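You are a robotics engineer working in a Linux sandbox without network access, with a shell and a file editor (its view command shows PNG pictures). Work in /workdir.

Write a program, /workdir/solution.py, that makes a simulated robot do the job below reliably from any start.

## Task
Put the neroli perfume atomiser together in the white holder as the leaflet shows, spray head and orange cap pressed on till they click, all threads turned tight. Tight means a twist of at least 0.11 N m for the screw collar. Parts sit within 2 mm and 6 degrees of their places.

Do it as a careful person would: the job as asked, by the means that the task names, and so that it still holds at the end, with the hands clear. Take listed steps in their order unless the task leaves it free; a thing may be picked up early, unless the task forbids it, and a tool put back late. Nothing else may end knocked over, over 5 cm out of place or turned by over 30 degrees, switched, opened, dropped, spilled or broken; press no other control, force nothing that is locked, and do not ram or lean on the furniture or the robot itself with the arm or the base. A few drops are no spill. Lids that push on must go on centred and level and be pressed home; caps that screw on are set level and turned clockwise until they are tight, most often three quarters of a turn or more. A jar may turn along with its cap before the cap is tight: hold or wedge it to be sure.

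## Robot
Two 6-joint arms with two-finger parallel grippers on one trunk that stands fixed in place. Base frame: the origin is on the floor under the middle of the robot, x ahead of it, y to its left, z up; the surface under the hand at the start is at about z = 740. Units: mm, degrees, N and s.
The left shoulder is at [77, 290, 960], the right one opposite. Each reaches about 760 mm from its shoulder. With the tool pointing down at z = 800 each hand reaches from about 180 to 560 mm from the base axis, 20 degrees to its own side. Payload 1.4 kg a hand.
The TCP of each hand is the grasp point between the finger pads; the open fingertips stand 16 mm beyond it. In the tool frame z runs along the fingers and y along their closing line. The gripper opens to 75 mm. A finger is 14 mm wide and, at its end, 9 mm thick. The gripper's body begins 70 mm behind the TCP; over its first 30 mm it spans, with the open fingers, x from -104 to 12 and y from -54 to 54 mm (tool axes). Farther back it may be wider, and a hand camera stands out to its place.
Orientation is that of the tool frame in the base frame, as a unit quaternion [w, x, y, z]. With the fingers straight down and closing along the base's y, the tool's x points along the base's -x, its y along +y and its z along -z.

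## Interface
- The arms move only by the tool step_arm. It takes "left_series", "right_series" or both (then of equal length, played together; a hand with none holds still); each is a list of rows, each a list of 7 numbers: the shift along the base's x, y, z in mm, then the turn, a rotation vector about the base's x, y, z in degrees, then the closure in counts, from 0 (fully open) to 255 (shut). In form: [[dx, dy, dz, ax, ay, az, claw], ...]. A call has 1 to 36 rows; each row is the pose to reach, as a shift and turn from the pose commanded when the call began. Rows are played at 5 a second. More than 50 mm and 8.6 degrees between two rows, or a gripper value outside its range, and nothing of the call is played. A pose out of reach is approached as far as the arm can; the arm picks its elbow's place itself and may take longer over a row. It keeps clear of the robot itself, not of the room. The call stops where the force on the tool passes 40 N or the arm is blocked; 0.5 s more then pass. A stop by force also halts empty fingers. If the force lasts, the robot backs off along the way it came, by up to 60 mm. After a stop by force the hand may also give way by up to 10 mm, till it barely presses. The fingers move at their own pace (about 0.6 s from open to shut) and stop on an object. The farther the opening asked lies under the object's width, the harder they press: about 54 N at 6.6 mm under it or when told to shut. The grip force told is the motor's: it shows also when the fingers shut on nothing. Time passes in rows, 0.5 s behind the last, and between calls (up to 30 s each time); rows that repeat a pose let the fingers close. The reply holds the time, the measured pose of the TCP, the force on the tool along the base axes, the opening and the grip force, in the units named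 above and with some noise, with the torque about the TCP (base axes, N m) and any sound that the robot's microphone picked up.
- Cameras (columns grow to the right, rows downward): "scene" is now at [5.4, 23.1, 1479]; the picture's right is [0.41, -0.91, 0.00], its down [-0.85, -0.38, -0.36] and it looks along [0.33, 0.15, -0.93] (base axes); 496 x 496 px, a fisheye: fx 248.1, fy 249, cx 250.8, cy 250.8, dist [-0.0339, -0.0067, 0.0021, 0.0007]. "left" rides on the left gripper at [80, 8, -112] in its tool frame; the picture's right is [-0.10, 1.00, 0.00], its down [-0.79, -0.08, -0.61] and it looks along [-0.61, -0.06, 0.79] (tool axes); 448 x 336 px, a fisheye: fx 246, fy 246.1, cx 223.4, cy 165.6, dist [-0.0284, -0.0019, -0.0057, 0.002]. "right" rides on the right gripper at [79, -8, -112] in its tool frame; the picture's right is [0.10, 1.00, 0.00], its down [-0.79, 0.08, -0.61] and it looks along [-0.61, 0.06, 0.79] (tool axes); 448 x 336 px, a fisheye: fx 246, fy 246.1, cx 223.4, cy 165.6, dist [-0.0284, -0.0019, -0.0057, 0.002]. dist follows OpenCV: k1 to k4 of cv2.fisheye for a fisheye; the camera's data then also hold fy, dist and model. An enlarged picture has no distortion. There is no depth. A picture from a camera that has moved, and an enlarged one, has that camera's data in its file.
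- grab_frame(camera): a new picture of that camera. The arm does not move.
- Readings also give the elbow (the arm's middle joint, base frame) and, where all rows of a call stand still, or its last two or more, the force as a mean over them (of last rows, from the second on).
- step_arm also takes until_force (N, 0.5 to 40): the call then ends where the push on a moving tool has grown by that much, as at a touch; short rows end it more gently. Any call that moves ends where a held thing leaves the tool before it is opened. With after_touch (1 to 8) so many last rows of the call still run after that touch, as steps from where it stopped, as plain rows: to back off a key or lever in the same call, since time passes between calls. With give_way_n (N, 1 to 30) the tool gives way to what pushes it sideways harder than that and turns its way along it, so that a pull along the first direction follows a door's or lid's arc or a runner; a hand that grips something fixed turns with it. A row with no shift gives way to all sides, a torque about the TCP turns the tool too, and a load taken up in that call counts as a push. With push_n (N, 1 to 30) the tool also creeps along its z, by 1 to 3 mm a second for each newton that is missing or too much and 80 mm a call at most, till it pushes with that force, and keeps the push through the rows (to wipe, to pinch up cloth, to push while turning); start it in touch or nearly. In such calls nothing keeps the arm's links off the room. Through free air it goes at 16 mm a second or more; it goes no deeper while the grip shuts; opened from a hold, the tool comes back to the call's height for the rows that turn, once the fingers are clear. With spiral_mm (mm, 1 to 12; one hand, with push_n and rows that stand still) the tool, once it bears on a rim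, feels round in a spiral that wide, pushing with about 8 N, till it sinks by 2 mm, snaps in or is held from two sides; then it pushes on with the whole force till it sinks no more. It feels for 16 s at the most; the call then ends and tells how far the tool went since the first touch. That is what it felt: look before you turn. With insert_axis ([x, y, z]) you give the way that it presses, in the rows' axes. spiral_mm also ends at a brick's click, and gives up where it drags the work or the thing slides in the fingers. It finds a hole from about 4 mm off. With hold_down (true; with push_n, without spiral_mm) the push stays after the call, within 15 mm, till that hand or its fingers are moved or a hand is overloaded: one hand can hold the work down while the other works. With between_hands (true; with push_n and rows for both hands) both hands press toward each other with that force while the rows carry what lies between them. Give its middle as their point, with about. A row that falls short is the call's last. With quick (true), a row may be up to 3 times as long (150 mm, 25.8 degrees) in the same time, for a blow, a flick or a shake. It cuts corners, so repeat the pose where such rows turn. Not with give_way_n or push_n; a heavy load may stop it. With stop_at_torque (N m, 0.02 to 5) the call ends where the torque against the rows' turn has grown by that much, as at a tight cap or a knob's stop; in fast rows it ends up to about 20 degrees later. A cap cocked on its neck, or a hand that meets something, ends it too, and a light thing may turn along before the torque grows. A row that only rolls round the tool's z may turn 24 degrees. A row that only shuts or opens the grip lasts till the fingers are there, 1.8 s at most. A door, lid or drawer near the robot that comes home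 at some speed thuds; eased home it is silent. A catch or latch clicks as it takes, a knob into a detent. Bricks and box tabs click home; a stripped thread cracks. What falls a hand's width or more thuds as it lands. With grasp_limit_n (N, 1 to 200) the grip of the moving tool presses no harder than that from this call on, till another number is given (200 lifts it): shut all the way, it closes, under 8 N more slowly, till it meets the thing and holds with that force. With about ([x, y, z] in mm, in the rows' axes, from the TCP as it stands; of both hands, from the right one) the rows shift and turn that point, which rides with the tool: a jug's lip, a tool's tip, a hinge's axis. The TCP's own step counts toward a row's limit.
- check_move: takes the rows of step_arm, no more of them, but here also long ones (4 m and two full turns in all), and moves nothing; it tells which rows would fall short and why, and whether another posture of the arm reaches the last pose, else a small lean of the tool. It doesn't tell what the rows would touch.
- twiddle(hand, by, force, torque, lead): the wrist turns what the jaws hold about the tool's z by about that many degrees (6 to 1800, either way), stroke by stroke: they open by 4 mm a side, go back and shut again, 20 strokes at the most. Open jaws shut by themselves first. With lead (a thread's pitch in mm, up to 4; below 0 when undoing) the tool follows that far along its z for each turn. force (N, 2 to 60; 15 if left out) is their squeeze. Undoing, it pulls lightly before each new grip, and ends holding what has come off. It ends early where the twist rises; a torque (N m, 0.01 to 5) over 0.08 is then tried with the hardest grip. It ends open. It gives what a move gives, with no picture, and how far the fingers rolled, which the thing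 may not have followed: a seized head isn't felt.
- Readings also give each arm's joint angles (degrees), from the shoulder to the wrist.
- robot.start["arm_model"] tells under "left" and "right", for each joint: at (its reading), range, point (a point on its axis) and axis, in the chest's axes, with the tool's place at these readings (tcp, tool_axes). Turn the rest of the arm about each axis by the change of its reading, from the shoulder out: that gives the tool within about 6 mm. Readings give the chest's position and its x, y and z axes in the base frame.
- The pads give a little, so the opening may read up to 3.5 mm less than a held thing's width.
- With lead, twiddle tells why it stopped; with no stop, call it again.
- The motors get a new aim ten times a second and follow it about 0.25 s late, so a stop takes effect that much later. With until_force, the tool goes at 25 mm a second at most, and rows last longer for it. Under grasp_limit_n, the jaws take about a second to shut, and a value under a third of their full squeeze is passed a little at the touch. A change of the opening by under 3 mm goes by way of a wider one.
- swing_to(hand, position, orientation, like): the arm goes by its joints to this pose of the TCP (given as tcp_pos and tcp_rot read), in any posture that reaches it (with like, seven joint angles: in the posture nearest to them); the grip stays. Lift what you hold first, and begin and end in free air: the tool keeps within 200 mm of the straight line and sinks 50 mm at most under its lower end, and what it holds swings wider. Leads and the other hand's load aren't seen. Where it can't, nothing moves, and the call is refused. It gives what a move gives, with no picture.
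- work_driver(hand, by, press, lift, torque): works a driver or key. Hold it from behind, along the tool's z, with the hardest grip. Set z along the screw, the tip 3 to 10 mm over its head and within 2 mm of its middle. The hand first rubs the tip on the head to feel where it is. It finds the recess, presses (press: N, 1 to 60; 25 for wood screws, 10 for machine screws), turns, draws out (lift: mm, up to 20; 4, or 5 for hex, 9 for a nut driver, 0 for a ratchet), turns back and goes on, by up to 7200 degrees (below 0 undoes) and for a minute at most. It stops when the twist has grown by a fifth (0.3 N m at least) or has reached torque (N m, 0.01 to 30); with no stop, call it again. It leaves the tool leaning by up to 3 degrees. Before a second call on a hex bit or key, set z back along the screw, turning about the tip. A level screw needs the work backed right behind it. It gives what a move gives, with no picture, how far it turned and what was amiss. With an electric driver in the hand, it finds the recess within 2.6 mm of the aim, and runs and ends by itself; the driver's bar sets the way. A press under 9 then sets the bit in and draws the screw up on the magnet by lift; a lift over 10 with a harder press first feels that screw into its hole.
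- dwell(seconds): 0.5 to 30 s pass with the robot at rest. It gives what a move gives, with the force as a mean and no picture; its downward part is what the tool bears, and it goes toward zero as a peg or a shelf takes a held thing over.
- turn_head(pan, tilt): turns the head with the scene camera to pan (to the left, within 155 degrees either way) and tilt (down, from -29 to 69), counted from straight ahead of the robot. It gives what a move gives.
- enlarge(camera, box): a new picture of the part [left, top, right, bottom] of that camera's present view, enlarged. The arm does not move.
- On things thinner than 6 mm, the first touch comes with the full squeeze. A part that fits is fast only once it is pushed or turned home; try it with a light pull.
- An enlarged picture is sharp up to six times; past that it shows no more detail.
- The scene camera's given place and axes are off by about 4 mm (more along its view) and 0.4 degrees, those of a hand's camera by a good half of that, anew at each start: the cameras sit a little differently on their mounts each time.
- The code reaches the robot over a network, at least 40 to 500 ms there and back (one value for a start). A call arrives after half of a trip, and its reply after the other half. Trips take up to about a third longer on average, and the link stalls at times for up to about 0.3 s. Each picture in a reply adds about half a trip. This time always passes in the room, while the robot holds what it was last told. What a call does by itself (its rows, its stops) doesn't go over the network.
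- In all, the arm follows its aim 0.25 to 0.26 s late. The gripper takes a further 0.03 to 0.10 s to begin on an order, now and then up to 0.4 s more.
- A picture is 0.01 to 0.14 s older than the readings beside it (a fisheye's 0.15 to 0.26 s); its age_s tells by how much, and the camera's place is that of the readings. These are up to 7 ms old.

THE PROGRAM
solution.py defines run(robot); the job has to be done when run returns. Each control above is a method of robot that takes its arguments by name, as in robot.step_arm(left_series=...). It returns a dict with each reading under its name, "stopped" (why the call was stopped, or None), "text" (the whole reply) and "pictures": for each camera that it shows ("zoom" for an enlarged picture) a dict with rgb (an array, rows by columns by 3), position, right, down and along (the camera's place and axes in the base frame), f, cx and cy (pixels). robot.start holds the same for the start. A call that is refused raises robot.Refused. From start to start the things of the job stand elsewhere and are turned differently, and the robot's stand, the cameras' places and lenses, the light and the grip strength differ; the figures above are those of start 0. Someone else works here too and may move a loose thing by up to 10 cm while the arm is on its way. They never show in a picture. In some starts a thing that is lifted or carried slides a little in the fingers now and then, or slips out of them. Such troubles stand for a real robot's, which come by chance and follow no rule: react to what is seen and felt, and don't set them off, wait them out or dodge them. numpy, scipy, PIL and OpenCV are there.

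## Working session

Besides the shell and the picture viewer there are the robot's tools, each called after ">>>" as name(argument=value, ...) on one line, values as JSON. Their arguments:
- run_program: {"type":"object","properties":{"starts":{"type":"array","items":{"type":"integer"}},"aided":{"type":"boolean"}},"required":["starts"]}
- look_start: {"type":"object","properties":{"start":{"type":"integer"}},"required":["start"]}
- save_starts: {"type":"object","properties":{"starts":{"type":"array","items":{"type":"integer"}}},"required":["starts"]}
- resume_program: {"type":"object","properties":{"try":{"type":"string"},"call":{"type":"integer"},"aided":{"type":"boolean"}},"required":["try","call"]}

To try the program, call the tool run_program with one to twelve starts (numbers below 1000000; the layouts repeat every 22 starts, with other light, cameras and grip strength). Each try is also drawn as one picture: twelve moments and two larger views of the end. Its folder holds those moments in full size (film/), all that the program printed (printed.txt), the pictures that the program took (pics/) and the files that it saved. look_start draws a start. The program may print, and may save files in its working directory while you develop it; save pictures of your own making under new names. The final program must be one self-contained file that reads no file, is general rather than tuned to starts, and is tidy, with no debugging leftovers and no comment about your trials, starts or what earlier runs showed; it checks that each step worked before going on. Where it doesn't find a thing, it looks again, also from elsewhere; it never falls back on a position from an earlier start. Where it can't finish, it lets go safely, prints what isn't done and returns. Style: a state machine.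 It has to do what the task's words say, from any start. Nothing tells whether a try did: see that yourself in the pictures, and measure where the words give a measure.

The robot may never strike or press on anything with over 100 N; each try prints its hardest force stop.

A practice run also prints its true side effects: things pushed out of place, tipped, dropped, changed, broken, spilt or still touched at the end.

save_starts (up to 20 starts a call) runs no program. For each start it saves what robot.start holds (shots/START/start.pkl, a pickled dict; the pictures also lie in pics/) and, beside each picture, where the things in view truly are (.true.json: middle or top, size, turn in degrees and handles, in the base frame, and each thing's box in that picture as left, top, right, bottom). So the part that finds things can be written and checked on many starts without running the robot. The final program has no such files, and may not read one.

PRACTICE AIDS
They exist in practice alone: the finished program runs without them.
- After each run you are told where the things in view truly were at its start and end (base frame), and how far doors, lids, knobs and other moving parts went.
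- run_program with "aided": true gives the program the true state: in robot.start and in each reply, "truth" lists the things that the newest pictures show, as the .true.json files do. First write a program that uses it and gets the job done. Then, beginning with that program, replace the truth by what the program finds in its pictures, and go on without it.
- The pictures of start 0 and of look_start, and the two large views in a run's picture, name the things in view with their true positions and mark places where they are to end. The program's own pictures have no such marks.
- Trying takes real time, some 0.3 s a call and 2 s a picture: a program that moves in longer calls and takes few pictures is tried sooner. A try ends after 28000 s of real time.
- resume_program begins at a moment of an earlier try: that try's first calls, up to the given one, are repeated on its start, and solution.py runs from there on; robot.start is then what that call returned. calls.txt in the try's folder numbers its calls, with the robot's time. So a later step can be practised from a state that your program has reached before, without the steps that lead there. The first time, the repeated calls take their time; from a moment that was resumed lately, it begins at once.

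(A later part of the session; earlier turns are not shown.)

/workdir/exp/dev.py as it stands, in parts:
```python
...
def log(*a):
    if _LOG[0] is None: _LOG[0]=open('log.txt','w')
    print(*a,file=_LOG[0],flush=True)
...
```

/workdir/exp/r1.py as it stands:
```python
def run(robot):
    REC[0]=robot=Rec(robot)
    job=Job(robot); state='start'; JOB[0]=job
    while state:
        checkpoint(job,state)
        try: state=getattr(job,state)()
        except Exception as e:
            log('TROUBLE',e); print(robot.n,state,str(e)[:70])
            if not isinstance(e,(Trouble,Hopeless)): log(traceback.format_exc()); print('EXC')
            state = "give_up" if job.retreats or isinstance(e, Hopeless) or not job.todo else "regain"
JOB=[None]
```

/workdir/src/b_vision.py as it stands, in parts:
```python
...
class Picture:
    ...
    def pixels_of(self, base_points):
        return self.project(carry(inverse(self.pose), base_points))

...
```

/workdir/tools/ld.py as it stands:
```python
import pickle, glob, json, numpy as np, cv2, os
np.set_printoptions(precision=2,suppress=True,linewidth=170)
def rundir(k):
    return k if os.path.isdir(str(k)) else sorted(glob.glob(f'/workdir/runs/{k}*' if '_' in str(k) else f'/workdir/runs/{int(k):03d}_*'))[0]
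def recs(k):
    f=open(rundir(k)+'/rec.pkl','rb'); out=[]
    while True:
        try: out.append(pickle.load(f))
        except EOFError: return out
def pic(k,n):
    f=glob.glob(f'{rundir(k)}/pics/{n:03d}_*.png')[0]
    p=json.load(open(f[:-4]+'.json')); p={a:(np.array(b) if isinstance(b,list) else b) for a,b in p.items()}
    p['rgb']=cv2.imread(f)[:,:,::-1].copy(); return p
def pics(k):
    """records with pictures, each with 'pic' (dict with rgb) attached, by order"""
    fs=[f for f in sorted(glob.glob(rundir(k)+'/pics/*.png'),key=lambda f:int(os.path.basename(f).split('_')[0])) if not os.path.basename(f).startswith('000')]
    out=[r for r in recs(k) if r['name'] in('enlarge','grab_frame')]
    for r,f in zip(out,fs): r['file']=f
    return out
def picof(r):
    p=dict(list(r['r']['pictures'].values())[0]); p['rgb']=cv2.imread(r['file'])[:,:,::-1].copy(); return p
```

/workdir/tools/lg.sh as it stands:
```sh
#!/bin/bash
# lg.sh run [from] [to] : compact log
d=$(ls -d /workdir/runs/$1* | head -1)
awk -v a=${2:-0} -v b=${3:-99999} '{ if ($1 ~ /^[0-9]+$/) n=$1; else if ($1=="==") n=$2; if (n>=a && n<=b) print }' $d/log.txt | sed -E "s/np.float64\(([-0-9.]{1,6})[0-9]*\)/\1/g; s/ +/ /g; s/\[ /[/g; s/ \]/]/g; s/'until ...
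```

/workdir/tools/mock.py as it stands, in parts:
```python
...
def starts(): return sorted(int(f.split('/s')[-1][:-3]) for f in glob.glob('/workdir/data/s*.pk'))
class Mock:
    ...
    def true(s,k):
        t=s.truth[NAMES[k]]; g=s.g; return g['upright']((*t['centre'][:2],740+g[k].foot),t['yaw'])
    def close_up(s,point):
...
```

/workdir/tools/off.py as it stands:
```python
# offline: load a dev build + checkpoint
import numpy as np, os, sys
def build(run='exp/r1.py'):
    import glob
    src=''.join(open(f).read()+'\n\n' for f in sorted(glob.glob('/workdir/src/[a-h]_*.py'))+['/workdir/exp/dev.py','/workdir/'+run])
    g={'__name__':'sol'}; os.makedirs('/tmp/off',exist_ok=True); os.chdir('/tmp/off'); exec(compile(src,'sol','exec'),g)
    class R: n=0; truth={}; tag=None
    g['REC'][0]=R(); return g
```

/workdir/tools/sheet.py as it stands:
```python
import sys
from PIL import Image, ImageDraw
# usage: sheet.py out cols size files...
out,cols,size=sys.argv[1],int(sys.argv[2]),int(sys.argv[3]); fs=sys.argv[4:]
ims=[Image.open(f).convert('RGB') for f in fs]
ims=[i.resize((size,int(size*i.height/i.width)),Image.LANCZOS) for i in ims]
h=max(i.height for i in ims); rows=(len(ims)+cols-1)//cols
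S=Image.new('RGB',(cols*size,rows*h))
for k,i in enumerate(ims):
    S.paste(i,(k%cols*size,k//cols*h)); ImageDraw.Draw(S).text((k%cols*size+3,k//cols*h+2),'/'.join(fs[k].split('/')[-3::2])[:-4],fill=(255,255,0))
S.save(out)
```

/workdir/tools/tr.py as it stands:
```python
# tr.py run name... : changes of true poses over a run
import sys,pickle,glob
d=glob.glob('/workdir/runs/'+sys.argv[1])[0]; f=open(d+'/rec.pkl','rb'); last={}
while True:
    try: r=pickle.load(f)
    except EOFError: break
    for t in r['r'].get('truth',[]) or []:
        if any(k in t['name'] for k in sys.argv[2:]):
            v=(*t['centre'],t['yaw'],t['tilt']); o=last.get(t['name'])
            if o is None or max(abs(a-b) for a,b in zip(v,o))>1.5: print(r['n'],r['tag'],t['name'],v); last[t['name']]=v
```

View /tmp/a.png

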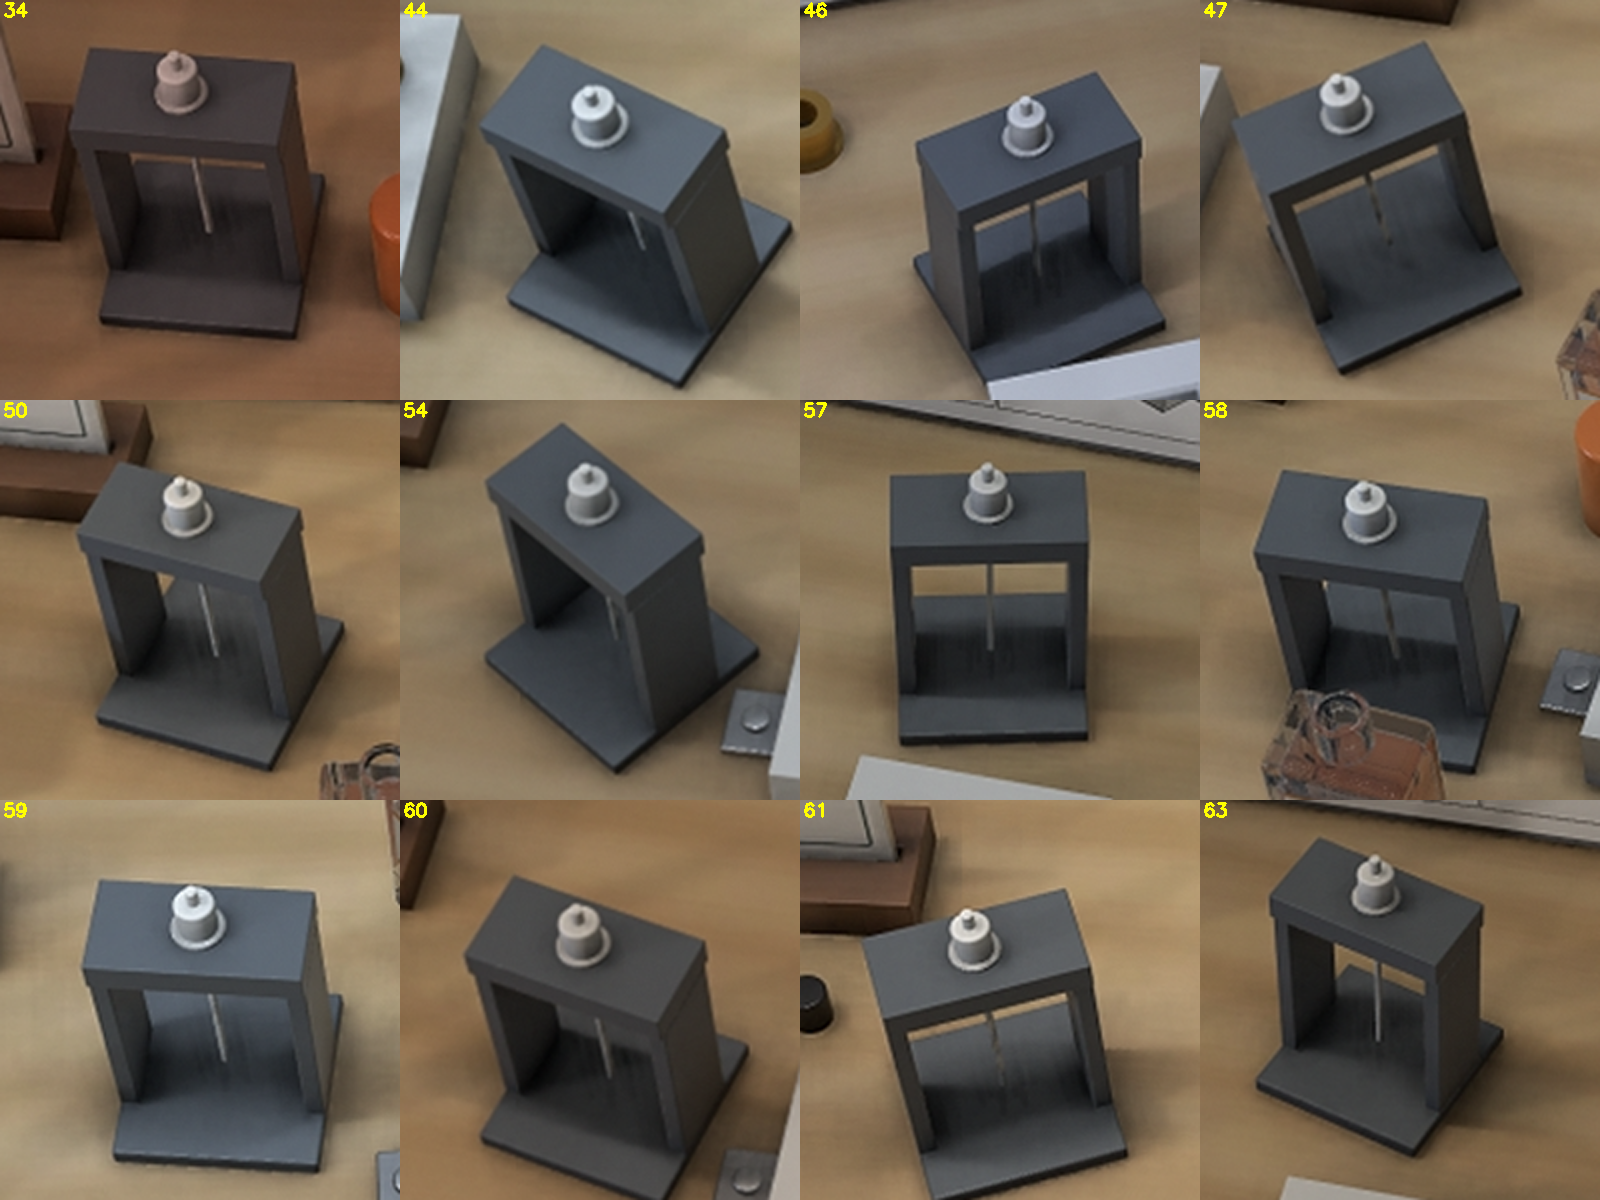

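```bash
cd /workdir; cat > /tmp/t6.py <<'E'
import off,cv2,numpy as np; from mock import *
g=off.build(); ims=[]; np.set_printoptions(precision=2,suppress=True,linewidth=220)
def rel(P):
    logs=np.log(P.smooth+4); red,yel,light=logs[...,0]-logs[...,1],logs[...,1]-logs[...,2],logs.mean(2); w=g['wood_pixels'](red,yel)
    return red-np.median(red[w]),yel-np.median(yel[w]),light-np.median(light[w])
pts={'STAND':[(x,y,82) for x in(-24,-16,16,24) for y in(-8,0,8)],'PUMP':[(0,0,z) for z in(5,8,11,13)],'HEAD':[(0,0,z) for z in(4,7,10,13)],'CAP':[(0,0,z) for z in(10,20,30,43)],'COLLAR':[(0,0,z) for z in(-3,0,2)],'FLASK':[(x,0,z) for x in(-10,0,10) for z in(5,15,55,62)]}
for n in starts():
    m=Mock(g,n); out=[]
    for k,p in pts.items():
        pl=m.true(k); P=m.close_up(pl[:3,3]); px=P.pixels_of(g['carry'](pl,p)).round().astype(int)
        out.append(k[0:2]+str(np.array([np.median(a[px[:,1],px[:,0]]) for a in rel(P)])))
    P=m.close_up(m.holder[:3,3]); px=P.pixels_of(g['carry'](m.holder,[(x,y,0) for x in(-33,33) for y in(-25,0,25)])).round().astype(int)
    print(n,*out,'HO',np.array([np.median(a[px[:,1],px[:,0]]) for a in rel(P)]))
    if n in(47,50,34,60):
        P=m.close_up(m.true('STAND')[:3,3]); C=g['colour_classes'](P); im=np.zeros((496,496,3),np.uint8)
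        for k,c in(('wood',(120,90,50)),(g['STAND'],(60,60,200)),(g['HEAD'],(0,90,90)),(g['FLASK'],(220,100,160)),(g['COLLAR'],(230,230,0)),(g['CAP'],(255,100,0)),(g['PUMP'],(255,255,255))): im[C[k]]=c
        ims.append(cv2.resize(np.vstack([P.rgb.astype(np.uint8),im]),(400,800),interpolation=cv2.INTER_AREA))
cv2.imwrite('/tmp/a.png',np.hstack(ims)[:,:,::-1])
E
tools/py /tmp/t6.py
```

```text
34 ST[-0.21 -0.31 -0.3 ] PU[-0.18 -0.27  0.1 ] HE[-0.01 -0.09 -1.06] CA[ 0.39  0.38 -0.54] CO[ 0.22  0.72 -1.2 ] FL[ 0.02 -0.06 -0.22] HO [-0.17 -0.26  0.45]
44 ST[-0.19 -0.29 -0.33] PU[-0.19 -0.29 -0.36] HE[-0.01 -0.04 -0.4 ] CA[ 0.38  0.31 -0.37] CO[ 0.15  0.47 -0.38] FL[ 0.15 -0.06 -0.28] HO [-0.15 -0.24  0.39]
46 ST[-0.2  -0.31 -0.34] PU[-0.03 -0.03  0.03] HE[-0.02 -0.02  0.01] CA[ 0.33  0.15 -0.1 ] CO[ 0.12  0.35 -0.48] FL[ 0.15 -0.02 -0.4 ] HO [-0.16 -0.24  0.41]
47 ST[-0.2  -0.31 -0.4 ] PU[-0.17 -0.28 -0.36] HE[ 0.03  0.   -0.32] CA[ 0.36  0.32 -0.83] CO[ 0.19  0.51 -0.85] FL[ 0.22  0.02 -0.49] HO [-0.15 -0.25  0.41]
50 ST[-0.21 -0.31 -0.32] PU[-0.18 -0.29  0.35] HE[-0.12 -0.22 -0.54] CA[ 0.38  0.28 -0.33] CO[ 0.1   0.42 -0.15] FL[ 0.14 -0.04 -0.33] HO [-0.16 -0.26  0.42]
54 ST[-0.21 -0.32 -0.32] PU[-0.16 -0.26  0.07] HE[ 0.02  0.05 -1.54] CA[ 0.42  0.38 -0.46] CO[-0.17 -0.25  0.43] FL[ 0.19 -0.   -0.54] HO [-0.16 -0.25  0.42]
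57 ST[-0.21 -0.32 -0.35] PU[-0.15 -0.27 -0.41] HE[-0.03 -0.07 -1.44] CA[ 0.4   0.31 -0.61] CO[ 0.3   0.98 -1.08] FL[ 0.19 -0.06 -0.45] HO [-0.15 -0.26  0.41]
58 ST[-0.22 -0.32 -0.35] PU[-0.17 -0.26 -0.15] HE[-0.15 -0.24 -1.18] CA[ 0.28  0.05 -0.35] CO[ 0.1   0.42 -0.29] FL[ 0.12 -0.08 -0.41] HO [-0.16 -0.24  0.39]
59 ST[-0.21 -0.31 -0.32] PU[-0.15 -0.25  0.47] HE[ 0.01 -0.02 -1.16] CA[ 0.38  0.3  -0.43] CO[ 0.18  0.49 -0.51] FL[ 0.18 -0.03 -0.44] HO [-0.15 -0.24  0.4 ]
60 ST[-0.21 -0.32 -0.38] PU[-0.17 -0.26  0.01] HE[-0.15 -0.29 -1.09] CA[ 0.38  0.24 -0.24] CO[ 0.05  0.06 -1.11] FL[-0.05 -0.15 -0.26] HO [-0.17 -0.26  0.42]
61 ST[-0.19 -0.31 -0.35] PU[-0.06 -0.13 -0.06] HE[-0.04 -0.08 -0.67] CA[ 0.38  0.31 -0.22] CO[ 0.26  0.31 -2.51] FL[ 0.21 -0.08 -0.51] HO [-0.15 -0.26  0.41]
63 ST[-0.22 -0.32 -0.33] PU[-0.2  -0.3  -0.45] HE[-0.02  0.01 -0.35] CA[ 0.37  0.31 -0.77] CO[ 0.27  0.93 -1.41] FL[ 0.25  0.01 -0.5 ] HO [-0.17 -0.26  0.44]
```

View /tmp/a.png

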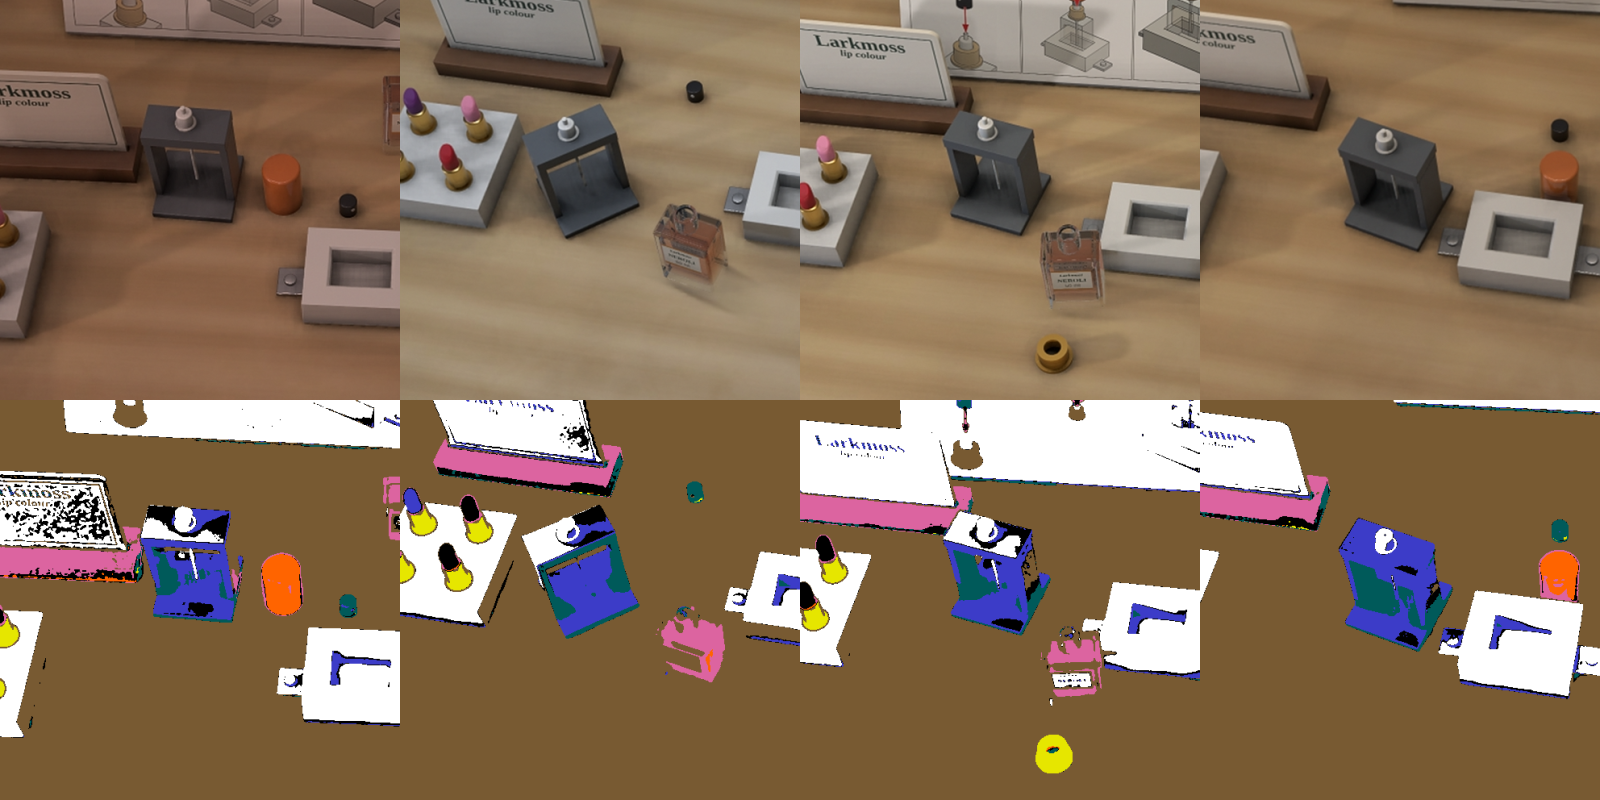

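```bash
cd /workdir; tools/lg.sh 020_start34 425 560 | grep -E "^plan|^clear|^==.*(survey|search|verify|regain)|at grasp|TROUBLE|fit orange|locate orange|uf" | cut -c1-190 | head -50; tools/py tools/tr.py 020_start34 overcap "pump holder" | head
```

```text
 429 locate orange cap at [559.5 92.1] -> (array([559.5, 92.]), 0) 0.89 ([547.0, 91.0, 761.0], -71.0, 0)
plan (19.66, 'right', Grip(yaw=56, lean=40, shallow=False), 36, 40.0, None) tilt 0.0
 438 fit orange cap s=0.84 n=224 d=[2.3 5.1 -0. -0. -0.1 -0.] sig=[8.2 8.2 1.4 0.4 0.4 8.] f=908 dist=299
 444 fit orange cap s=0.79 n=358 d=[-2.8 -4.9 -0.2 -0.1 0. -0.] sig=[2.6 2.6 1.3 0.4 0.3 2.] f=785 dist=166
 446 r 2x[-1.3 -0.3 -10.7 -0.2 0.2 0.1 105.4] {uf: 12} -> [551.7 97. 807.5] F[1.4 -0.3 3.2] T[0.12, 0.03, 0.05] w44.1 g0.1
 447 r 2x[0.3 -0.1 -0.6 -0.1 0.1 -0.1 105.4] {uf: 12} -> [550.9 96.4 806.7] F[-1.4 -1. 1.4] T[-0.02, -0.01, 0.03] w44.1 g0.1
at grasp [-21.8 -0. -22.8 -0.1 -0.8 -0.2]
TROUBLE the fingers met something beside the orange cap
== 447 regain orange cap t=1272
== 453 survey orange cap t=1280
 457 locate orange cap at [559.8 94.1] -> (array([559.7, 92.2]), 0) 0.87 ([547.0, 91.0, 761.0], -71.0, 0)
 457 locate orange cap at [559.8 94.1] -> (array([540.9, 89.6]), -170) 0.54 ([547.0, 91.0, 761.0], -71.0, 0)
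plan (16.44, 'left', Grip(yaw=292, lean=22, shallow=False), 328, 22.0, None) tilt 0.0
 466 fit orange cap s=0.68 n=81 d=[10.8 29.3 -0.7 0.2 0.1 0.] sig=[8.3 8.3 1.6 0.5 0.4 8.] f=920 dist=276
 470 fit orange cap s=0.69 n=118 d=[-2.9 2.3 -0.9 -0. -0.1 0.] sig=[2.7 2.7 1.6 0.5 0.4 2.] f=951 dist=187
 473 l 2x[-0.7 1.5 -10.1 -0.1 0.4 0.2 105.4] {uf: 12} -> [558.2 122. 804.] F[-5.7 0.6 -0.2] T[0.0, -0.02, 0.02] w43.5 g0.1
 474 l 2x[-0.8 -0.6 -7.3 0.1 0.2 -0.1 105.4] {uf: 12} -> [557.9 121. 799.] F[0.3 -0.1 0.1] T[0.0, 0.01, -0.04] w43.5 g0.2
 475 l 2x[0.9 -0.2 -4.1 -0.1 -0.2 0. 105.4] {uf: 12} -> [558.3 120.7 798.3] F[-2.3 0.4 0.8] T[-0.01, 0.04, -0.02] w43.5 g0.8
 476 l 2x[-0.5 0.3 -1.3 0. 0.1 0. 105.4] {uf: 12} -> [558.6 119.2 798.3] F[-3.6 0.2 0.7] T[0.01, -0.01, 0.0] w43.5 g0.0
at grasp [-10.4 -0.2 -20.6 -0.2 -0.2 0.3]
TROUBLE the fingers met something beside the orange cap
== 476 regain orange cap t=1368
== 482 survey orange cap t=1377
 486 locate orange cap at [568.7 120.9] -> (array([563.5, 108.7]), 0) 0.13 ([548.0, 90.0, 761.0], -71.0, 0)
 486 locate orange cap at [568.7 120.9] -> (array([554.6, 86.]), 81) 0.20 ([548.0, 90.0, 761.0], -71.0, 0)
 492 locate orange cap at [562.8 93.8] -> (array([559.9, 91.8]), 0) 0.93 ([548.0, 90.0, 761.0], -71.0, 0)
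 492 locate orange cap at [562.8 93.8] -> (array([541.4, 89.]), -170) 0.52 ([548.0, 90.0, 761.0], -71.0, 0)
plan (22.77, 'left', Grip(yaw=292, lean=22, shallow=False), 336, 22.0, None) tilt 0.0
clearing (3.22, 'left', Grip(yaw=270, lean=40, shallow=False), 357.67, 40, array([600.7, 163. , 740.]))
 501 l 2x[-1.6 -1. -11.5 0.3 0.4 -0. 0.] {uf: 12} -> [555.9 161.6 838.3] F[0.3 -0.7 0.6] T[0.0, 0.03, 0.02] w74.7 g0.0
 502 l 2x[-0.2 -0.3 -6.2 0. 0. -0. 0.] {uf: 12} -> [555.3 161.3 831.7] F[-0.4 0.2 0.4] T[0.03, 0.01, 0.02] w74.7 g0.1
 503 l 2x[-0.1 0.1 -6.6 0. 0. -0. 0.] {uf: 12} -> [555. 161.7 824.7] F[-0.3 -0.9 0.2] T[0.01, -0.02, 0.03] w74.7 g0.1
at grasp [0.5 -0. -0.6 0.2 0.1 -0.1]
 513 l 2x[0.7 -3.5 -3. 0. 0. -0.4 255.] {uf: 12} -> [588.2 160.5 847.4] F[0. -0.1 -1.6] T[0.01, 0.01, -0.01] w63.8 g25.5
 514 l 2x[-1.7 0.4 -4.3 0.1 0.3 0. 255.] {uf: 12} -> [588.4 160.3 845.] F[-0.6 0.4 -1.9] T[0.02, -0.01, 0.04] w63.8 g26.2
 515 l 2x[0. 0.6 -2.5 -0.2 0.1 0.2 255.] {uf: 12} -> [588.2 160.7 841.9] F[0.1 0.6 -1.9] T[0.02, 0.07, -0.07] w63.8 g25.8
 516 l 2x[0. 0.1 -3.1 -0. 0. 0. 255.] {uf: 12} -> [588.3 161.1 839.5] F[0.8 0.8 -1.8] T[0.01, 0.02, -0.01] w63.8 g25.6
 517 l 2x[0. 0. -2.4 -0. 0. -0. 255.] {uf: 12} -> [588.5 160.3 836.] F[0.4 -0.1 -1.] T[0.02, 0.05, -0.02] w63.8 g26.2
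 518 l 2x[0.1 0.4 -3.5 -0. 0. 0. 255.] {uf: 12} -> [589.6 161.2 833.2] F[-0.6 0. -1.] T[-0.02, -0.01, 0.03] w63.8 g25.5
 519 l 2x[-0.2 -1. -2.8 -0. 0. -0.1 255.] {uf: 12} -> [588.1 162.2 829.8] F[-3.1 1.7 -1.1] T[-0.02, -0.06, 0.02] w63.8 g26.2
 520 l 2x[-0.2 -1. -3.4 0. -0. -0.1 255.] {uf: 12} -> [588. 160.1 826.4] F[-0.9 0.1 -1.] T[0.0, 0.02, -0.02] w63.8 g26.2
 521 l 2x[0.2 0.8 -3.4 -0. 0. 0.1 255.] {uf: 12} -> [588.8 160.2 823.8] F[0. -0.8 -1.5] T[0.0, 0.04, -0.01] w63.8 g25.8
 522 l 2x[0.1 0.3 -2.6 -0. 0. 0. 255.] {uf: 12} -> [589.7 160.6 823.3] F[-0.2 -0.2 -1.2] T[0.0, 0.0, 0.0] w63.8 g25.9
 523 l 2x[-0.1 -0.3 -0.5 -0. 0. -0. 255.] {uf: 12} -> [590.7 159.6 823.1] F[-0.2 0.5 -0.4] T[0.01, 0.05, 0.01] w63.8 g26.1
== 526 survey pump stand t=1500
 530 locate orange cap at [559.9 91.8] -> (array([560. , 91.9]), 0) 0.90 ([548.0, 90.0, 761.0], -71.0, 0)
 530 locate orange cap at [559.9 91.8] -> (array([541.5, 88.4]), -170) 0.58 ([548.0, 90.0, 761.0], -71.0, 0)
plan (4.64, 'left', Grip(yaw=12, lean=35, shallow=False), 336, 35.0, None) tilt 0.0
 537 fit orange cap s=0.65 n=229 d=[-1.1 0. -1.6 -0.1 0.2 -0.] sig=[8.3 8.3 1.6 0.4 0.4 8.] f=921 dist=298
 541 fit orange cap s=0.71 n=360 d=[-0.2 3.5 -1.4 0.1 0. -0.] sig=[2.7 2.7 1.3 0.4 0.4 2.] f=869 dist=177
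0 None perfume overcap (547.0, 91.0, 761.0, -71.0, 0)
0 None pump holder (556.0, 160.0, 781.0, -93.0, 0)
506 grasp pump holder (554.0, 160.0, 782.0, -93.0, 1)
507 grasp pump holder (551.0, 161.0, 784.0, -93.0, 2)
508 grasp pump holder (554.0, 160.0, 792.0, -93.0, 1)
510 grasp pump holder (557.0, 159.0, 794.0, -93.0, 0)
511 set_down pump holder (589.0, 159.0, 807.0, -92.0, 0)
513 set_down pump holder (590.0, 158.0, 805.0, -92.0, 0)
514 set_down pump holder (591.0, 159.0, 803.0, -93.0, 0)
515 set_down pump holder (591.0, 159.0, 800.0, -92.0, 0)
```

```bash
cd /workdir; tools/lg.sh 020_start45 40 300 | grep -E "^plan|^==.*(verify|regain|set_d)|at grasp|TROUBLE|locate flask|DROP|limit|set down" | cut -c1-170 | head -50; tools/py tools/tr.py 020_start45 flask | head -20
```

```text
at grasp [1.5 -0.1 0.4 -0.1 0.3 -0.1]
 41 l 3x[0. 0. 0. 0. 0. 0. 255.] {'grasp_limit_n': 35} -> [426.5 182.9 788.9] F[0.4 0. 1.5] T[-0.05, 0.05, 0.0] w43.5 g33.2
DROP flask grasp [416.8 183.7 793.]
TROUBLE the flask slipped in the fingers
== 45 regain flask t=159
TROUBLE the left hand met something on its way
== 51 regain flask t=181
== 54 set_down flask t=193
set down (741.92, 826.61) 8.31
 70 locate flask at [383.3 -22.4] -> (array([380.9, -23.3]), 44) 0.66 ([378.0, -19.0, 780.0], 45.0, 0)
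 70 locate flask at [383.3 -22.4] -> (array([357.2, -54.6]), -99) 0.37 ([378.0, -19.0, 780.0], 45.0, 0)
plan (7.57, 'right', Grip(yaw=270, lean=22, shallow=False), -0.11, 22.0, None) tilt 0.0
at grasp [0.9 -1.8 2.8 0.2 0.1 0.1]
 97 r 3x[0. 0. 0. 0. 0. 0. 255.] {'grasp_limit_n': 35} -> [378.1 -26.2 784.3] F[-0.3 -0.2 -0.1] T[0.0, 0.01, 0.01] w43.8 g32.5
TROUBLE the flask slipped in the fingers
== 102 regain flask t=359
 116 locate flask at [401.1 -69.9] -> (array([412.7, -74.4]), 134) 0.35 ([428.0, -78.0, 755.0], 52.0, 90)
 116 locate flask at [401.1 -69.9] -> (array([400.4, -58.8]), 52) 0.56 ([428.0, -78.0, 755.0], 52.0, 90)
 117 locate flask at [552.7 241.1] -> (array([569.5, 227.9]), 90) 0.24 ([428.0, -78.0, 755.0], 52.0, 90)
 117 locate flask at [552.7 241.1] -> (array([580.6, 286.3]), -45) 0.31 ([428.0, -78.0, 755.0], 52.0, 90)
 118 locate flask at [589.7 -410.1] -> (array([611.2, -431.]), 142) 0.43 ([428.0, -78.0, 755.0], 52.0, 90)
 118 locate flask at [589.7 -410.1] -> (array([576.8, -406.3]), -31) 0.47 ([428.0, -78.0, 755.0], 52.0, 90)
 119 locate flask at [803.5 -324.5] -> (array([833.6, -346.6]), 165) 0.12 ([428.0, -78.0, 755.0], 52.0, 90)
 119 locate flask at [803.5 -324.5] -> (array([803.3, -331.3]), 165) 0.14 ([428.0, -78.0, 755.0], 52.0, 90)
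plan (24.81, 'left', Grip(yaw=0, lean=35, shallow=False), -98.81, 35.34, array([340., -20.])) tilt 90.34
at grasp [0.3 0.6 -1.1 -0.1 0.1 -0.1]
 135 l 3x[0. 0. 0. 0. 0. 0. 255.] {'grasp_limit_n': 35} -> [433.8 -84.3 766.] F[-1.3 -0.6 1.4] T[-0.03, -0.03, 0.01] w43.5 g33.4
== 139 set_down flask t=524
set down (740.79, 773.44) 88.33
 161 locate flask at [330.7 -19.] -> (array([326.1, -5.9]), 80) 0.43 ([336.0, -12.0, 755.0], -8.0, 90)
 161 locate flask at [330.7 -19.] -> (array([344.7, 24.]), -8) 0.73 ([336.0, -12.0, 755.0], -8.0, 90)
plan (20.38, 'right', Grip(yaw=180, lean=45, shallow=False), 68.43, -34.0, array([300., -220.])) tilt 90.88
at grasp [-0.4 -0.9 0.7 0.3 0.3 0.1]
 184 r 3x[0. 0. 0. 0. 0. 0. 255.] {'grasp_limit_n': 35} -> [335. -15.5 757.9] F[-0.1 -0.2 1.] T[0.04, 0.06, -0.01] w43.7 g32.3
== 187 set_down flask t=716
set down (742.66, 828.03) 11.40
 209 locate flask at [302.6 -221.3] -> (array([305.4, -211.4]), 158) 0.67 ([303.0, -206.0, 780.0], -22.0, 0)
 209 locate flask at [302.6 -221.3] -> (array([273. , -201.6]), 54) 0.42 ([303.0, -206.0, 780.0], -22.0, 0)
plan (4.15, 'right', Grip(yaw=270, lean=29, shallow=False), -0.11, 29.0, None) tilt 0.0
at grasp [1. 0.8 -1.2 -0.2 0.1 0.1]
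 232 r 3x[0. 0. 0. 0. 0. 0. 255.] {'grasp_limit_n': 35} -> [300.4 -203.2 789.] F[0. 0.9 -0.5] T[0.06, 0.03, 0.02] w43.6 g33.5
TROUBLE the flask slipped in the fingers
== 236 regain flask t=850
 251 locate flask at [282.5 -196.3] -> (array([290.8, -196.2]), 176) 0.72 ([288.0, -191.0, 780.0], -4.0, 0)
 251 locate flask at [282.5 -196.3] -> (array([255.2, -200.3]), 121) 0.39 ([288.0, -191.0, 780.0], -4.0, 0)
plan (7.45, 'right', Grip(yaw=270, lean=22, shallow=False), -0.11, 22.0, None) tilt 0.0
at grasp [-1.5 -0.3 1.6 -0.1 -0. -0.1]
 269 r 3x[0. 0. 0. 0. 0. 0. 255.] {'grasp_limit_n': 35} -> [286.2 -188. 787.2] F[-0.1 0.1 0.5] T[-0.04, 0.02, 0.01] w43.7 g33.4
0 None neroli flask (421.0, 184.0, 780.0, 72.0, 0)
43 grasp neroli flask (415.0, 187.0, 785.0, 72.0, 1)
44 grasp neroli flask (415.0, 187.0, 780.0, 72.0, 0)
47 regain neroli flask (411.0, 190.0, 790.0, 72.0, 1)
48 regain neroli flask (414.0, 189.0, 811.0, 72.0, 1)
49 carry neroli flask (415.0, 189.0, 822.0, 72.0, 1)
50 carry neroli flask (464.0, 21.0, 815.0, 90.0, 5)
51 carry neroli flask (465.0, 21.0, 809.0, 90.0, 6)
53 regain neroli flask (463.0, 21.0, 815.0, 91.0, 6)
54 regain neroli flask (465.0, 18.0, 841.0, 91.0, 6)
55 set_down neroli flask (369.0, -12.0, 814.0, 46.0, 4)
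56 set_down neroli flask (369.0, -13.0, 785.0, 45.0, 4)
59 set_down neroli flask (375.0, -17.0, 782.0, 45.0, 5)
62 set_down neroli flask (378.0, -19.0, 780.0, 45.0, 0)
97 grasp neroli flask (376.0, -21.0, 780.0, 45.0, 0)
99 grasp neroli flask (374.0, -23.0, 784.0, 45.0, 1)
100 grasp neroli flask (375.0, -22.0, 791.0, 45.0, 1)
101 grasp neroli flask (376.0, -21.0, 793.0, 45.0, 0)
102 carry neroli flask (428.0, -78.0, 755.0, 52.0, 90)
137 grasp neroli flask (424.0, -73.0, 756.0, 52.0, 92)
```

```bash
cd /workdir; tools/lg.sh 020_start48 60 120 | grep -E "^plan|at grasp|TROUBLE|DROP|set down" | cut -c1-150; tools/lg.sh 020_start48 430 740 | grep -E "^plan|at grasp|TROUBLE|locate spray h|DROP|set down|^inserted" | cut -c1-150 | head -36; tools/py tools/tr.py 020_start48 "spray head" | awk '{k=$2} k!=p {print} {p=k}' | head -14; ls runs/020_start48/ov_* | tail -2
```

```text
plan (26.49, 'left', Grip(yaw=0, lean=40, shallow=False), -98.81, 40.93, array([340., -20.])) tilt 90.93
at grasp [-16.2 -0.1 -18.1 0. -0.5 -0.1]
TROUBLE the fingers met something beside the flask
plan (32.47, 'left', Grip(yaw=0, lean=40, shallow=False), -98.81, 40.89, array([340., -20.])) tilt 90.89
 434 locate spray head at [566.8 109.1] -> (array([566.9, 109.2]), 0) 0.68 ([568.0, 98.0, 747.0], -156.0, 90)
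plan (3.74, 'left', Grip(yaw=324, lean=29, shallow=False), 324, 29.0, None) tilt 0.0
TROUBLE the spray head isn't where it was seen
 456 locate spray head at [564. 108.] -> (array([566.6, 108.9]), 0) 0.67 ([568.0, 98.0, 747.0], -156.0, 90)
 457 locate spray head at [462. 94.] -> (array([465. , 92.7]), 0) 0.26 ([568.0, 98.0, 747.0], -156.0, 90)
 458 locate spray head at [494. 156.] -> None 0.00 ([568.0, 98.0, 747.0], -156.0, 90)
 459 locate spray head at [476. 144.] -> (array([478.8, 150.4]), 0) 0.33 ([568.0, 98.0, 747.0], -156.0, 90)
plan (5.52, 'left', Grip(yaw=24, lean=29, shallow=False), 288, 29.0, None) tilt 0.0
TROUBLE the spray head isn't where it was seen
 485 locate spray head at [564. 108.] -> (array([566.6, 109.]), 0) 0.64 ([568.0, 98.0, 747.0], -156.0, 90)
 485 locate spray head at [564. 108.] -> (array([570.2, 103.8]), 118) 0.73 ([568.0, 98.0, 747.0], -156.0, 90)
 486 locate spray head at [462. 94.] -> (array([464.6, 93.]), 0) 0.24 ([568.0, 98.0, 747.0], -156.0, 90)
 486 locate spray head at [462. 94.] -> (array([448.9, 95.6]), 63) 0.18 ([568.0, 98.0, 747.0], -156.0, 90)
 487 locate spray head at [476. 144.] -> (array([477.7, 150.6]), 0) 0.24 ([568.0, 98.0, 747.0], -156.0, 90)
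 487 locate spray head at [476. 144.] -> (array([478.3, 143.1]), -74) 0.25 ([568.0, 98.0, 747.0], -156.0, 90)
 488 locate spray head at [494. 156.] -> None 0.00 ([568.0, 98.0, 747.0], -156.0, 90)
 488 locate spray head at [494. 156.] -> None 0.00 ([568.0, 98.0, 747.0], -156.0, 90)
plan (26.58, 'left', Grip(yaw=180, lean=22, shallow=False), -48.36, 22.50, array([380., -60.])) tilt 89.49
at grasp [0.6 -1.9 0.7 0.4 0.1 0.1]
set down (740.19, 754.65) 91.92
 534 locate spray head at [381.4 -62.1] -> (array([381.7, -64.2]), 0) 0.39 ([383.0, -73.0, 747.0], -139.0, 90)
 534 locate spray head at [381.4 -62.1] -> (array([386.6, -67.6]), -50) 0.77 ([383.0, -73.0, 747.0], -139.0, 90)
plan (15.69, 'left', Grip(yaw=180, lean=51, shallow=False), -108.6, -34.0, array([300., 140.])) tilt 91.00
at grasp [-0.5 1.4 -0.5 -0.2 -0.2 0.]
set down (750.67, 765.45) 3.31
 578 locate spray head at [304.6 142.7] -> (array([302.2, 138.9]), 0) 0.81 ([303.0, 127.0, 747.0], -166.0, 0)
 578 locate spray head at [304.6 142.7] -> (array([295.9, 135.6]), -151) 0.60 ([303.0, 127.0, 747.0], -166.0, 0)
plan (2.48, 'right', Grip(yaw=60, lean=29, shallow=False), 36, 29.0, None) tilt 0.0
at grasp [-0.2 2. -0.7 -0.1 0. -0.2]
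DROP spray head carry [300.1 137.3 895.7]
TROUBLE the spray head slipped in the fingers
 617 locate spray head at [462. 94.] -> (array([460.7, 96.4]), 0) 0.36 ([375.0, 180.0, 747.0], 105.0, 180)
 617 locate spray head at [462. 94.] -> (array([484. , 88.6]), 161) 0.31 ([375.0, 180.0, 747.0], 105.0, 180)
 618 locate spray head at [372. 190.] -> (array([374.9, 191.5]), 0) 0.93 ([375.0, 180.0, 747.0], 105.0, 180)
 618 locate spray head at [372. 190.] -> (array([368.4, 188.6]), 21) 0.74 ([375.0, 180.0, 747.0], 105.0, 180)
plan (4.10, 'left', Grip(yaw=336, lean=29, shallow=False), 288, 29.0, None) tilt 0.0
0 None spray head (551.0, 7.0, 747.0, -147.0, 0)
50 carry spray head (596.0, 111.0, 747.0, -156.0, 90)
505 grasp spray head (569.0, 98.0, 756.0, -155.0, 90)
508 set_down spray head (568.0, 98.0, 869.0, -156.0, 91)
558 grasp spray head (384.0, -74.0, 757.0, -138.0, 90)
560 set_down spray head (384.0, -74.0, 781.0, -139.0, 90)
600 grasp spray head (303.0, 127.0, 755.0, -166.0, 1)
602 carry spray head (304.0, 128.0, 881.0, -166.0, 0)
633 grasp spray head (377.0, 181.0, 757.0, 104.0, 180)
635 carry spray head (378.0, 180.0, 902.0, 104.0, 180)
641 insert spray head (471.0, -26.0, 857.0, 56.0, 178)
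652 back_off spray head (475.0, -31.0, 855.0, 56.0, 179)
654 insert spray head (470.0, -27.0, 856.0, 56.0, 178)
665 back_off spray head (474.0, -28.0, 858.0, 56.0, 179)
runs/020_start48/ov_992_0.jpg
runs/020_start48/ov_998_0.jpg
```

```bash
cd /workdir; tools/lg.sh 020_start49 140 640 | grep -E "^plan|at grasp|TROUBLE|DROP|set down|^inserted" | cut -c1-130 | head -42; tools/py tools/tr.py 020_start49 "spray pump" | awk '{k=$2} k!=p {print} {p=k}' | head -14; tools/py tools/tr.py 020_start52 "collar" | tail -8
```

```text
at grasp [0.1 -0.1 0.5 -0. -0.1 -0.1]
DROP pump grasp [558. -288. 842.9]
TROUBLE the pump slipped in the fingers
TROUBLE the right hand met something on its way
TROUBLE the pump slipped in the fingers
plan (40.85, 'right', Grip(yaw=0, lean=15, shallow=False), -90.94, 12.49, array([340., -380.])) tilt 87.49
at grasp [0.5 1. -1. -0.1 0.2 0.2]
set down (734.29, 757.35) 85.35
plan (25.07, 'right', Grip(yaw=0, lean=-38, shallow=False), 40, 50.32, None) tilt 88.32
at grasp [4. 0.7 -4.7 0.1 0. 0.3]
TROUBLE the fingers met something beside the pump
plan (34.11, 'right', Grip(yaw=0, lean=-38, shallow=False), 40, 52.30, None) tilt 90.30
at grasp [4.1 0.6 -6.5 0. 0.1 0.2]
TROUBLE the fingers met something beside the pump
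plan (37.06, 'right', Grip(yaw=0, lean=-38, shallow=False), 40, 50.34, None) tilt 88.34
at grasp [4.5 0.7 -5.5 0. 0.2 0.2]
TROUBLE the fingers met something beside the pump
plan (40.19, 'right', Grip(yaw=0, lean=0, shallow=False), 80.96, -1.53, array([260., -180.])) tilt 88.46
at grasp [0.6 -1.1 -0.2 0.4 0.2 0.]
set down (742.23, 759.66) 90.93
plan (29.12, 'right', Grip(yaw=0, lean=-38, shallow=False), 40, 51.66, None) tilt 89.66
at grasp [6.7 0.3 -8.4 -0.4 0.5 -0.4]
TROUBLE the fingers met something beside the pump
plan (35.62, 'right', Grip(yaw=0, lean=-38, shallow=False), 40, 52.02, None) tilt 90.02
at grasp [5.8 0.2 -7.9 0.1 0.3 -0.2]
TROUBLE the fingers met something beside the pump
plan (41.08, 'right', Grip(yaw=0, lean=0, shallow=False), 120.55, -0.07, array([380., -180.])) tilt 89.92
at grasp [-0.3 -0.1 0.3 0. -0.1 -0.1]
set down (734.20, 756.77) 85.69
plan (25.69, 'right', Grip(yaw=0, lean=-38, shallow=False), 40, 50.56, None) tilt 88.56
at grasp [4.2 -1.5 -5.1 0.4 0.1 -0.]
TROUBLE the fingers met something beside the pump
plan (33.19, 'left', Grip(yaw=180, lean=35, shallow=False), 5.0, 35.40, array([420., -60.])) tilt 89.59
at grasp [1. 0.3 0.8 0. 0.1 -0.2]
set down (732.24, 757.21) 84.09
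plan (18.57, 'right', Grip(yaw=180, lean=51, shallow=False), 92, -38.52, None) tilt 89.52
TROUBLE the pump isn't where it was seen
plan (24.03, 'right', Grip(yaw=180, lean=51, shallow=False), 92, -38.46, None) tilt 89.46
at grasp [0.2 -0.8 -0. -0. 0. 0.1]
0 None spray pump (559.0, -286.0, 797.0, -159.0, 0)
146 grasp spray pump (559.0, -287.0, 797.0, -162.0, 1)
147 regain spray pump (559.0, -287.0, 800.0, -162.0, 1)
150 carry spray pump (563.0, -287.0, 893.0, -162.0, 1)
155 insert spray pump (387.0, -279.0, 877.0, -162.0, 3)
160 regain spray pump (409.0, -278.0, 862.0, -161.0, 30)
163 carry spray pump (364.0, -279.0, 897.0, -162.0, 38)
167 insert spray pump (374.0, -279.0, 880.0, -165.0, 19)
220 grasp spray pump (265.0, -371.0, 746.0, -42.0, 84)
224 set_down spray pump (262.0, -371.0, 796.0, -41.0, 84)
351 grasp spray pump (338.0, -373.0, 745.0, 144.0, 84)
355 set_down spray pump (336.0, -373.0, 859.0, 145.0, 84)
458 grasp spray pump (265.0, -178.0, 746.0, -29.0, 85)
462 set_down spray pump (265.0, -178.0, 804.0, -30.0, 85)
252 approach screw collar (408.0, -434.0, 748.0, 7.0, 0)
253 approach screw collar (399.0, -435.0, 748.0, 8.0, 0)
254 regain screw collar (382.0, -435.0, 748.0, 7.0, 0)
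285 grasp screw collar (380.0, -434.0, 756.0, 7.0, 1)
286 grasp screw collar (381.0, -435.0, 761.0, 7.0, 1)
287 carry screw collar (380.0, -434.0, 883.0, 10.0, 0)
288 carry screw collar (438.0, -600.0, 753.0, 119.0, 101)
289 carry screw collar (322.0, -661.0, 753.0, 125.0, 101)
```

```bash
cd /workdir; ls runs/020_start48/ov_* | sed 's/.*ov_//' | awk -F_ '$1>=495 && $1<=642' | tr '\n' ' '; cd runs/020_start48; grep -E "fit spray head" log.txt | awk '$1>=490 && $1<=645 {print $1,$5,$6}' | tr '\n' ';'; cat > /tmp/t7.py <<'E'
import pickle,numpy as np
from ld import recs
for k,name in(('020_start48','spray head'),('020_start45','neroli flask'),('020_start48','neroli flask'),('020_start52','neroli flask'),('020_start34','perfume overcap')):
    R=recs(k); last=None
    for r in R:
        t={t['name']:t for t in r['r'].get('truth',[]) or []}.get(name)
        if r['tag']=='set_down' and r['name']=='step_arm':
            rows=r['kw'].get('left_series') or r['kw'].get('right_series')
            if rows[-1][6]<250 and last and last[0]>250: print(k,r['n'],'before release',last[1])
            last=(rows[-1][6],t and (t['centre'],t['tilt']))
E
cd /workdir; tools/py /tmp/t7.py
```

```text
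499_0.jpg 504_0.jpg 513_0.jpg 544_0.jpg 548_0.jpg 557_0.jpg 564_0.jpg 588_0.jpg 592_0.jpg 599_0.jpg 621_0.jpg 626_0.jpg 632_0.jpg 639_0.jpg 640_0.jpg 640_1.jpg 642_0.jpg 492 s=0.76 n=129;499 s=0.77 n=235;504 s=0.92 n=120;513 s=0.87 n=120;544 s=0.86 n=92;548 s=0.76 n=241;557 s=0.79 n=192;564 s=0.70 n=217;588 s=0.84 n=121;592 s=0.77 n=244;599 s=0.78 n=174;621 s=0.68 n=122;626 s=0.61 n=243;632 s=0.85 n=168;640 s=0.91 n=155;643 s=0.91 n=165;020_start48 142 before release ([568.0, 98.0, 747.0], 90)
020_start48 189 before release ([568.0, 98.0, 747.0], 90)
020_start48 527 before release ([382.0, -73.0, 747.0], 91)
020_start48 571 before release ([303.0, 130.0, 751.0], 5)
020_start48 782 before release ([381.0, -72.0, 747.0], 179)
020_start48 973 before release ([462.0, -149.0, 747.0], 179)
020_start48 1180 before release ([380.0, -71.0, 749.0], 164)
020_start45 62 before release ([375.0, -17.0, 782.0], 5)
020_start45 153 before release ([336.0, -12.0, 756.0], 89)
020_start45 201 before release ([299.0, -214.0, 783.0], 12)
020_start48 142 before release ([342.0, -27.0, 756.0], 89)
020_start48 189 before release ([263.0, -187.0, 782.0], 6)
020_start48 527 before release ([470.0, -25.0, 788.0], 0)
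020_start48 571 before release ([470.0, -25.0, 788.0], 0)
020_start48 782 before release ([470.0, -25.0, 788.0], 0)
020_start48 973 before release ([470.0, -25.0, 788.0], 0)
020_start48 1180 before release ([470.0, -25.0, 788.0], 0)
020_start52 101 before release ([340.0, -218.0, 782.0], 5)
020_start34 71 before release ([547.0, 91.0, 761.0], 0)
020_start34 524 before release ([548.0, 90.0, 761.0], 0)
```

```bash
cd /workdir/runs/020_start48; ../../tools/py ../../tools/sheet.py /tmp/a.png 4 400 ov_588_0.jpg ov_592_0.jpg ov_599_0.jpg ov_504_0.jpg ov_621_0.jpg ov_626_0.jpg ov_632_0.jpg ov_548_0.jpg
```

```text
(no output)
```

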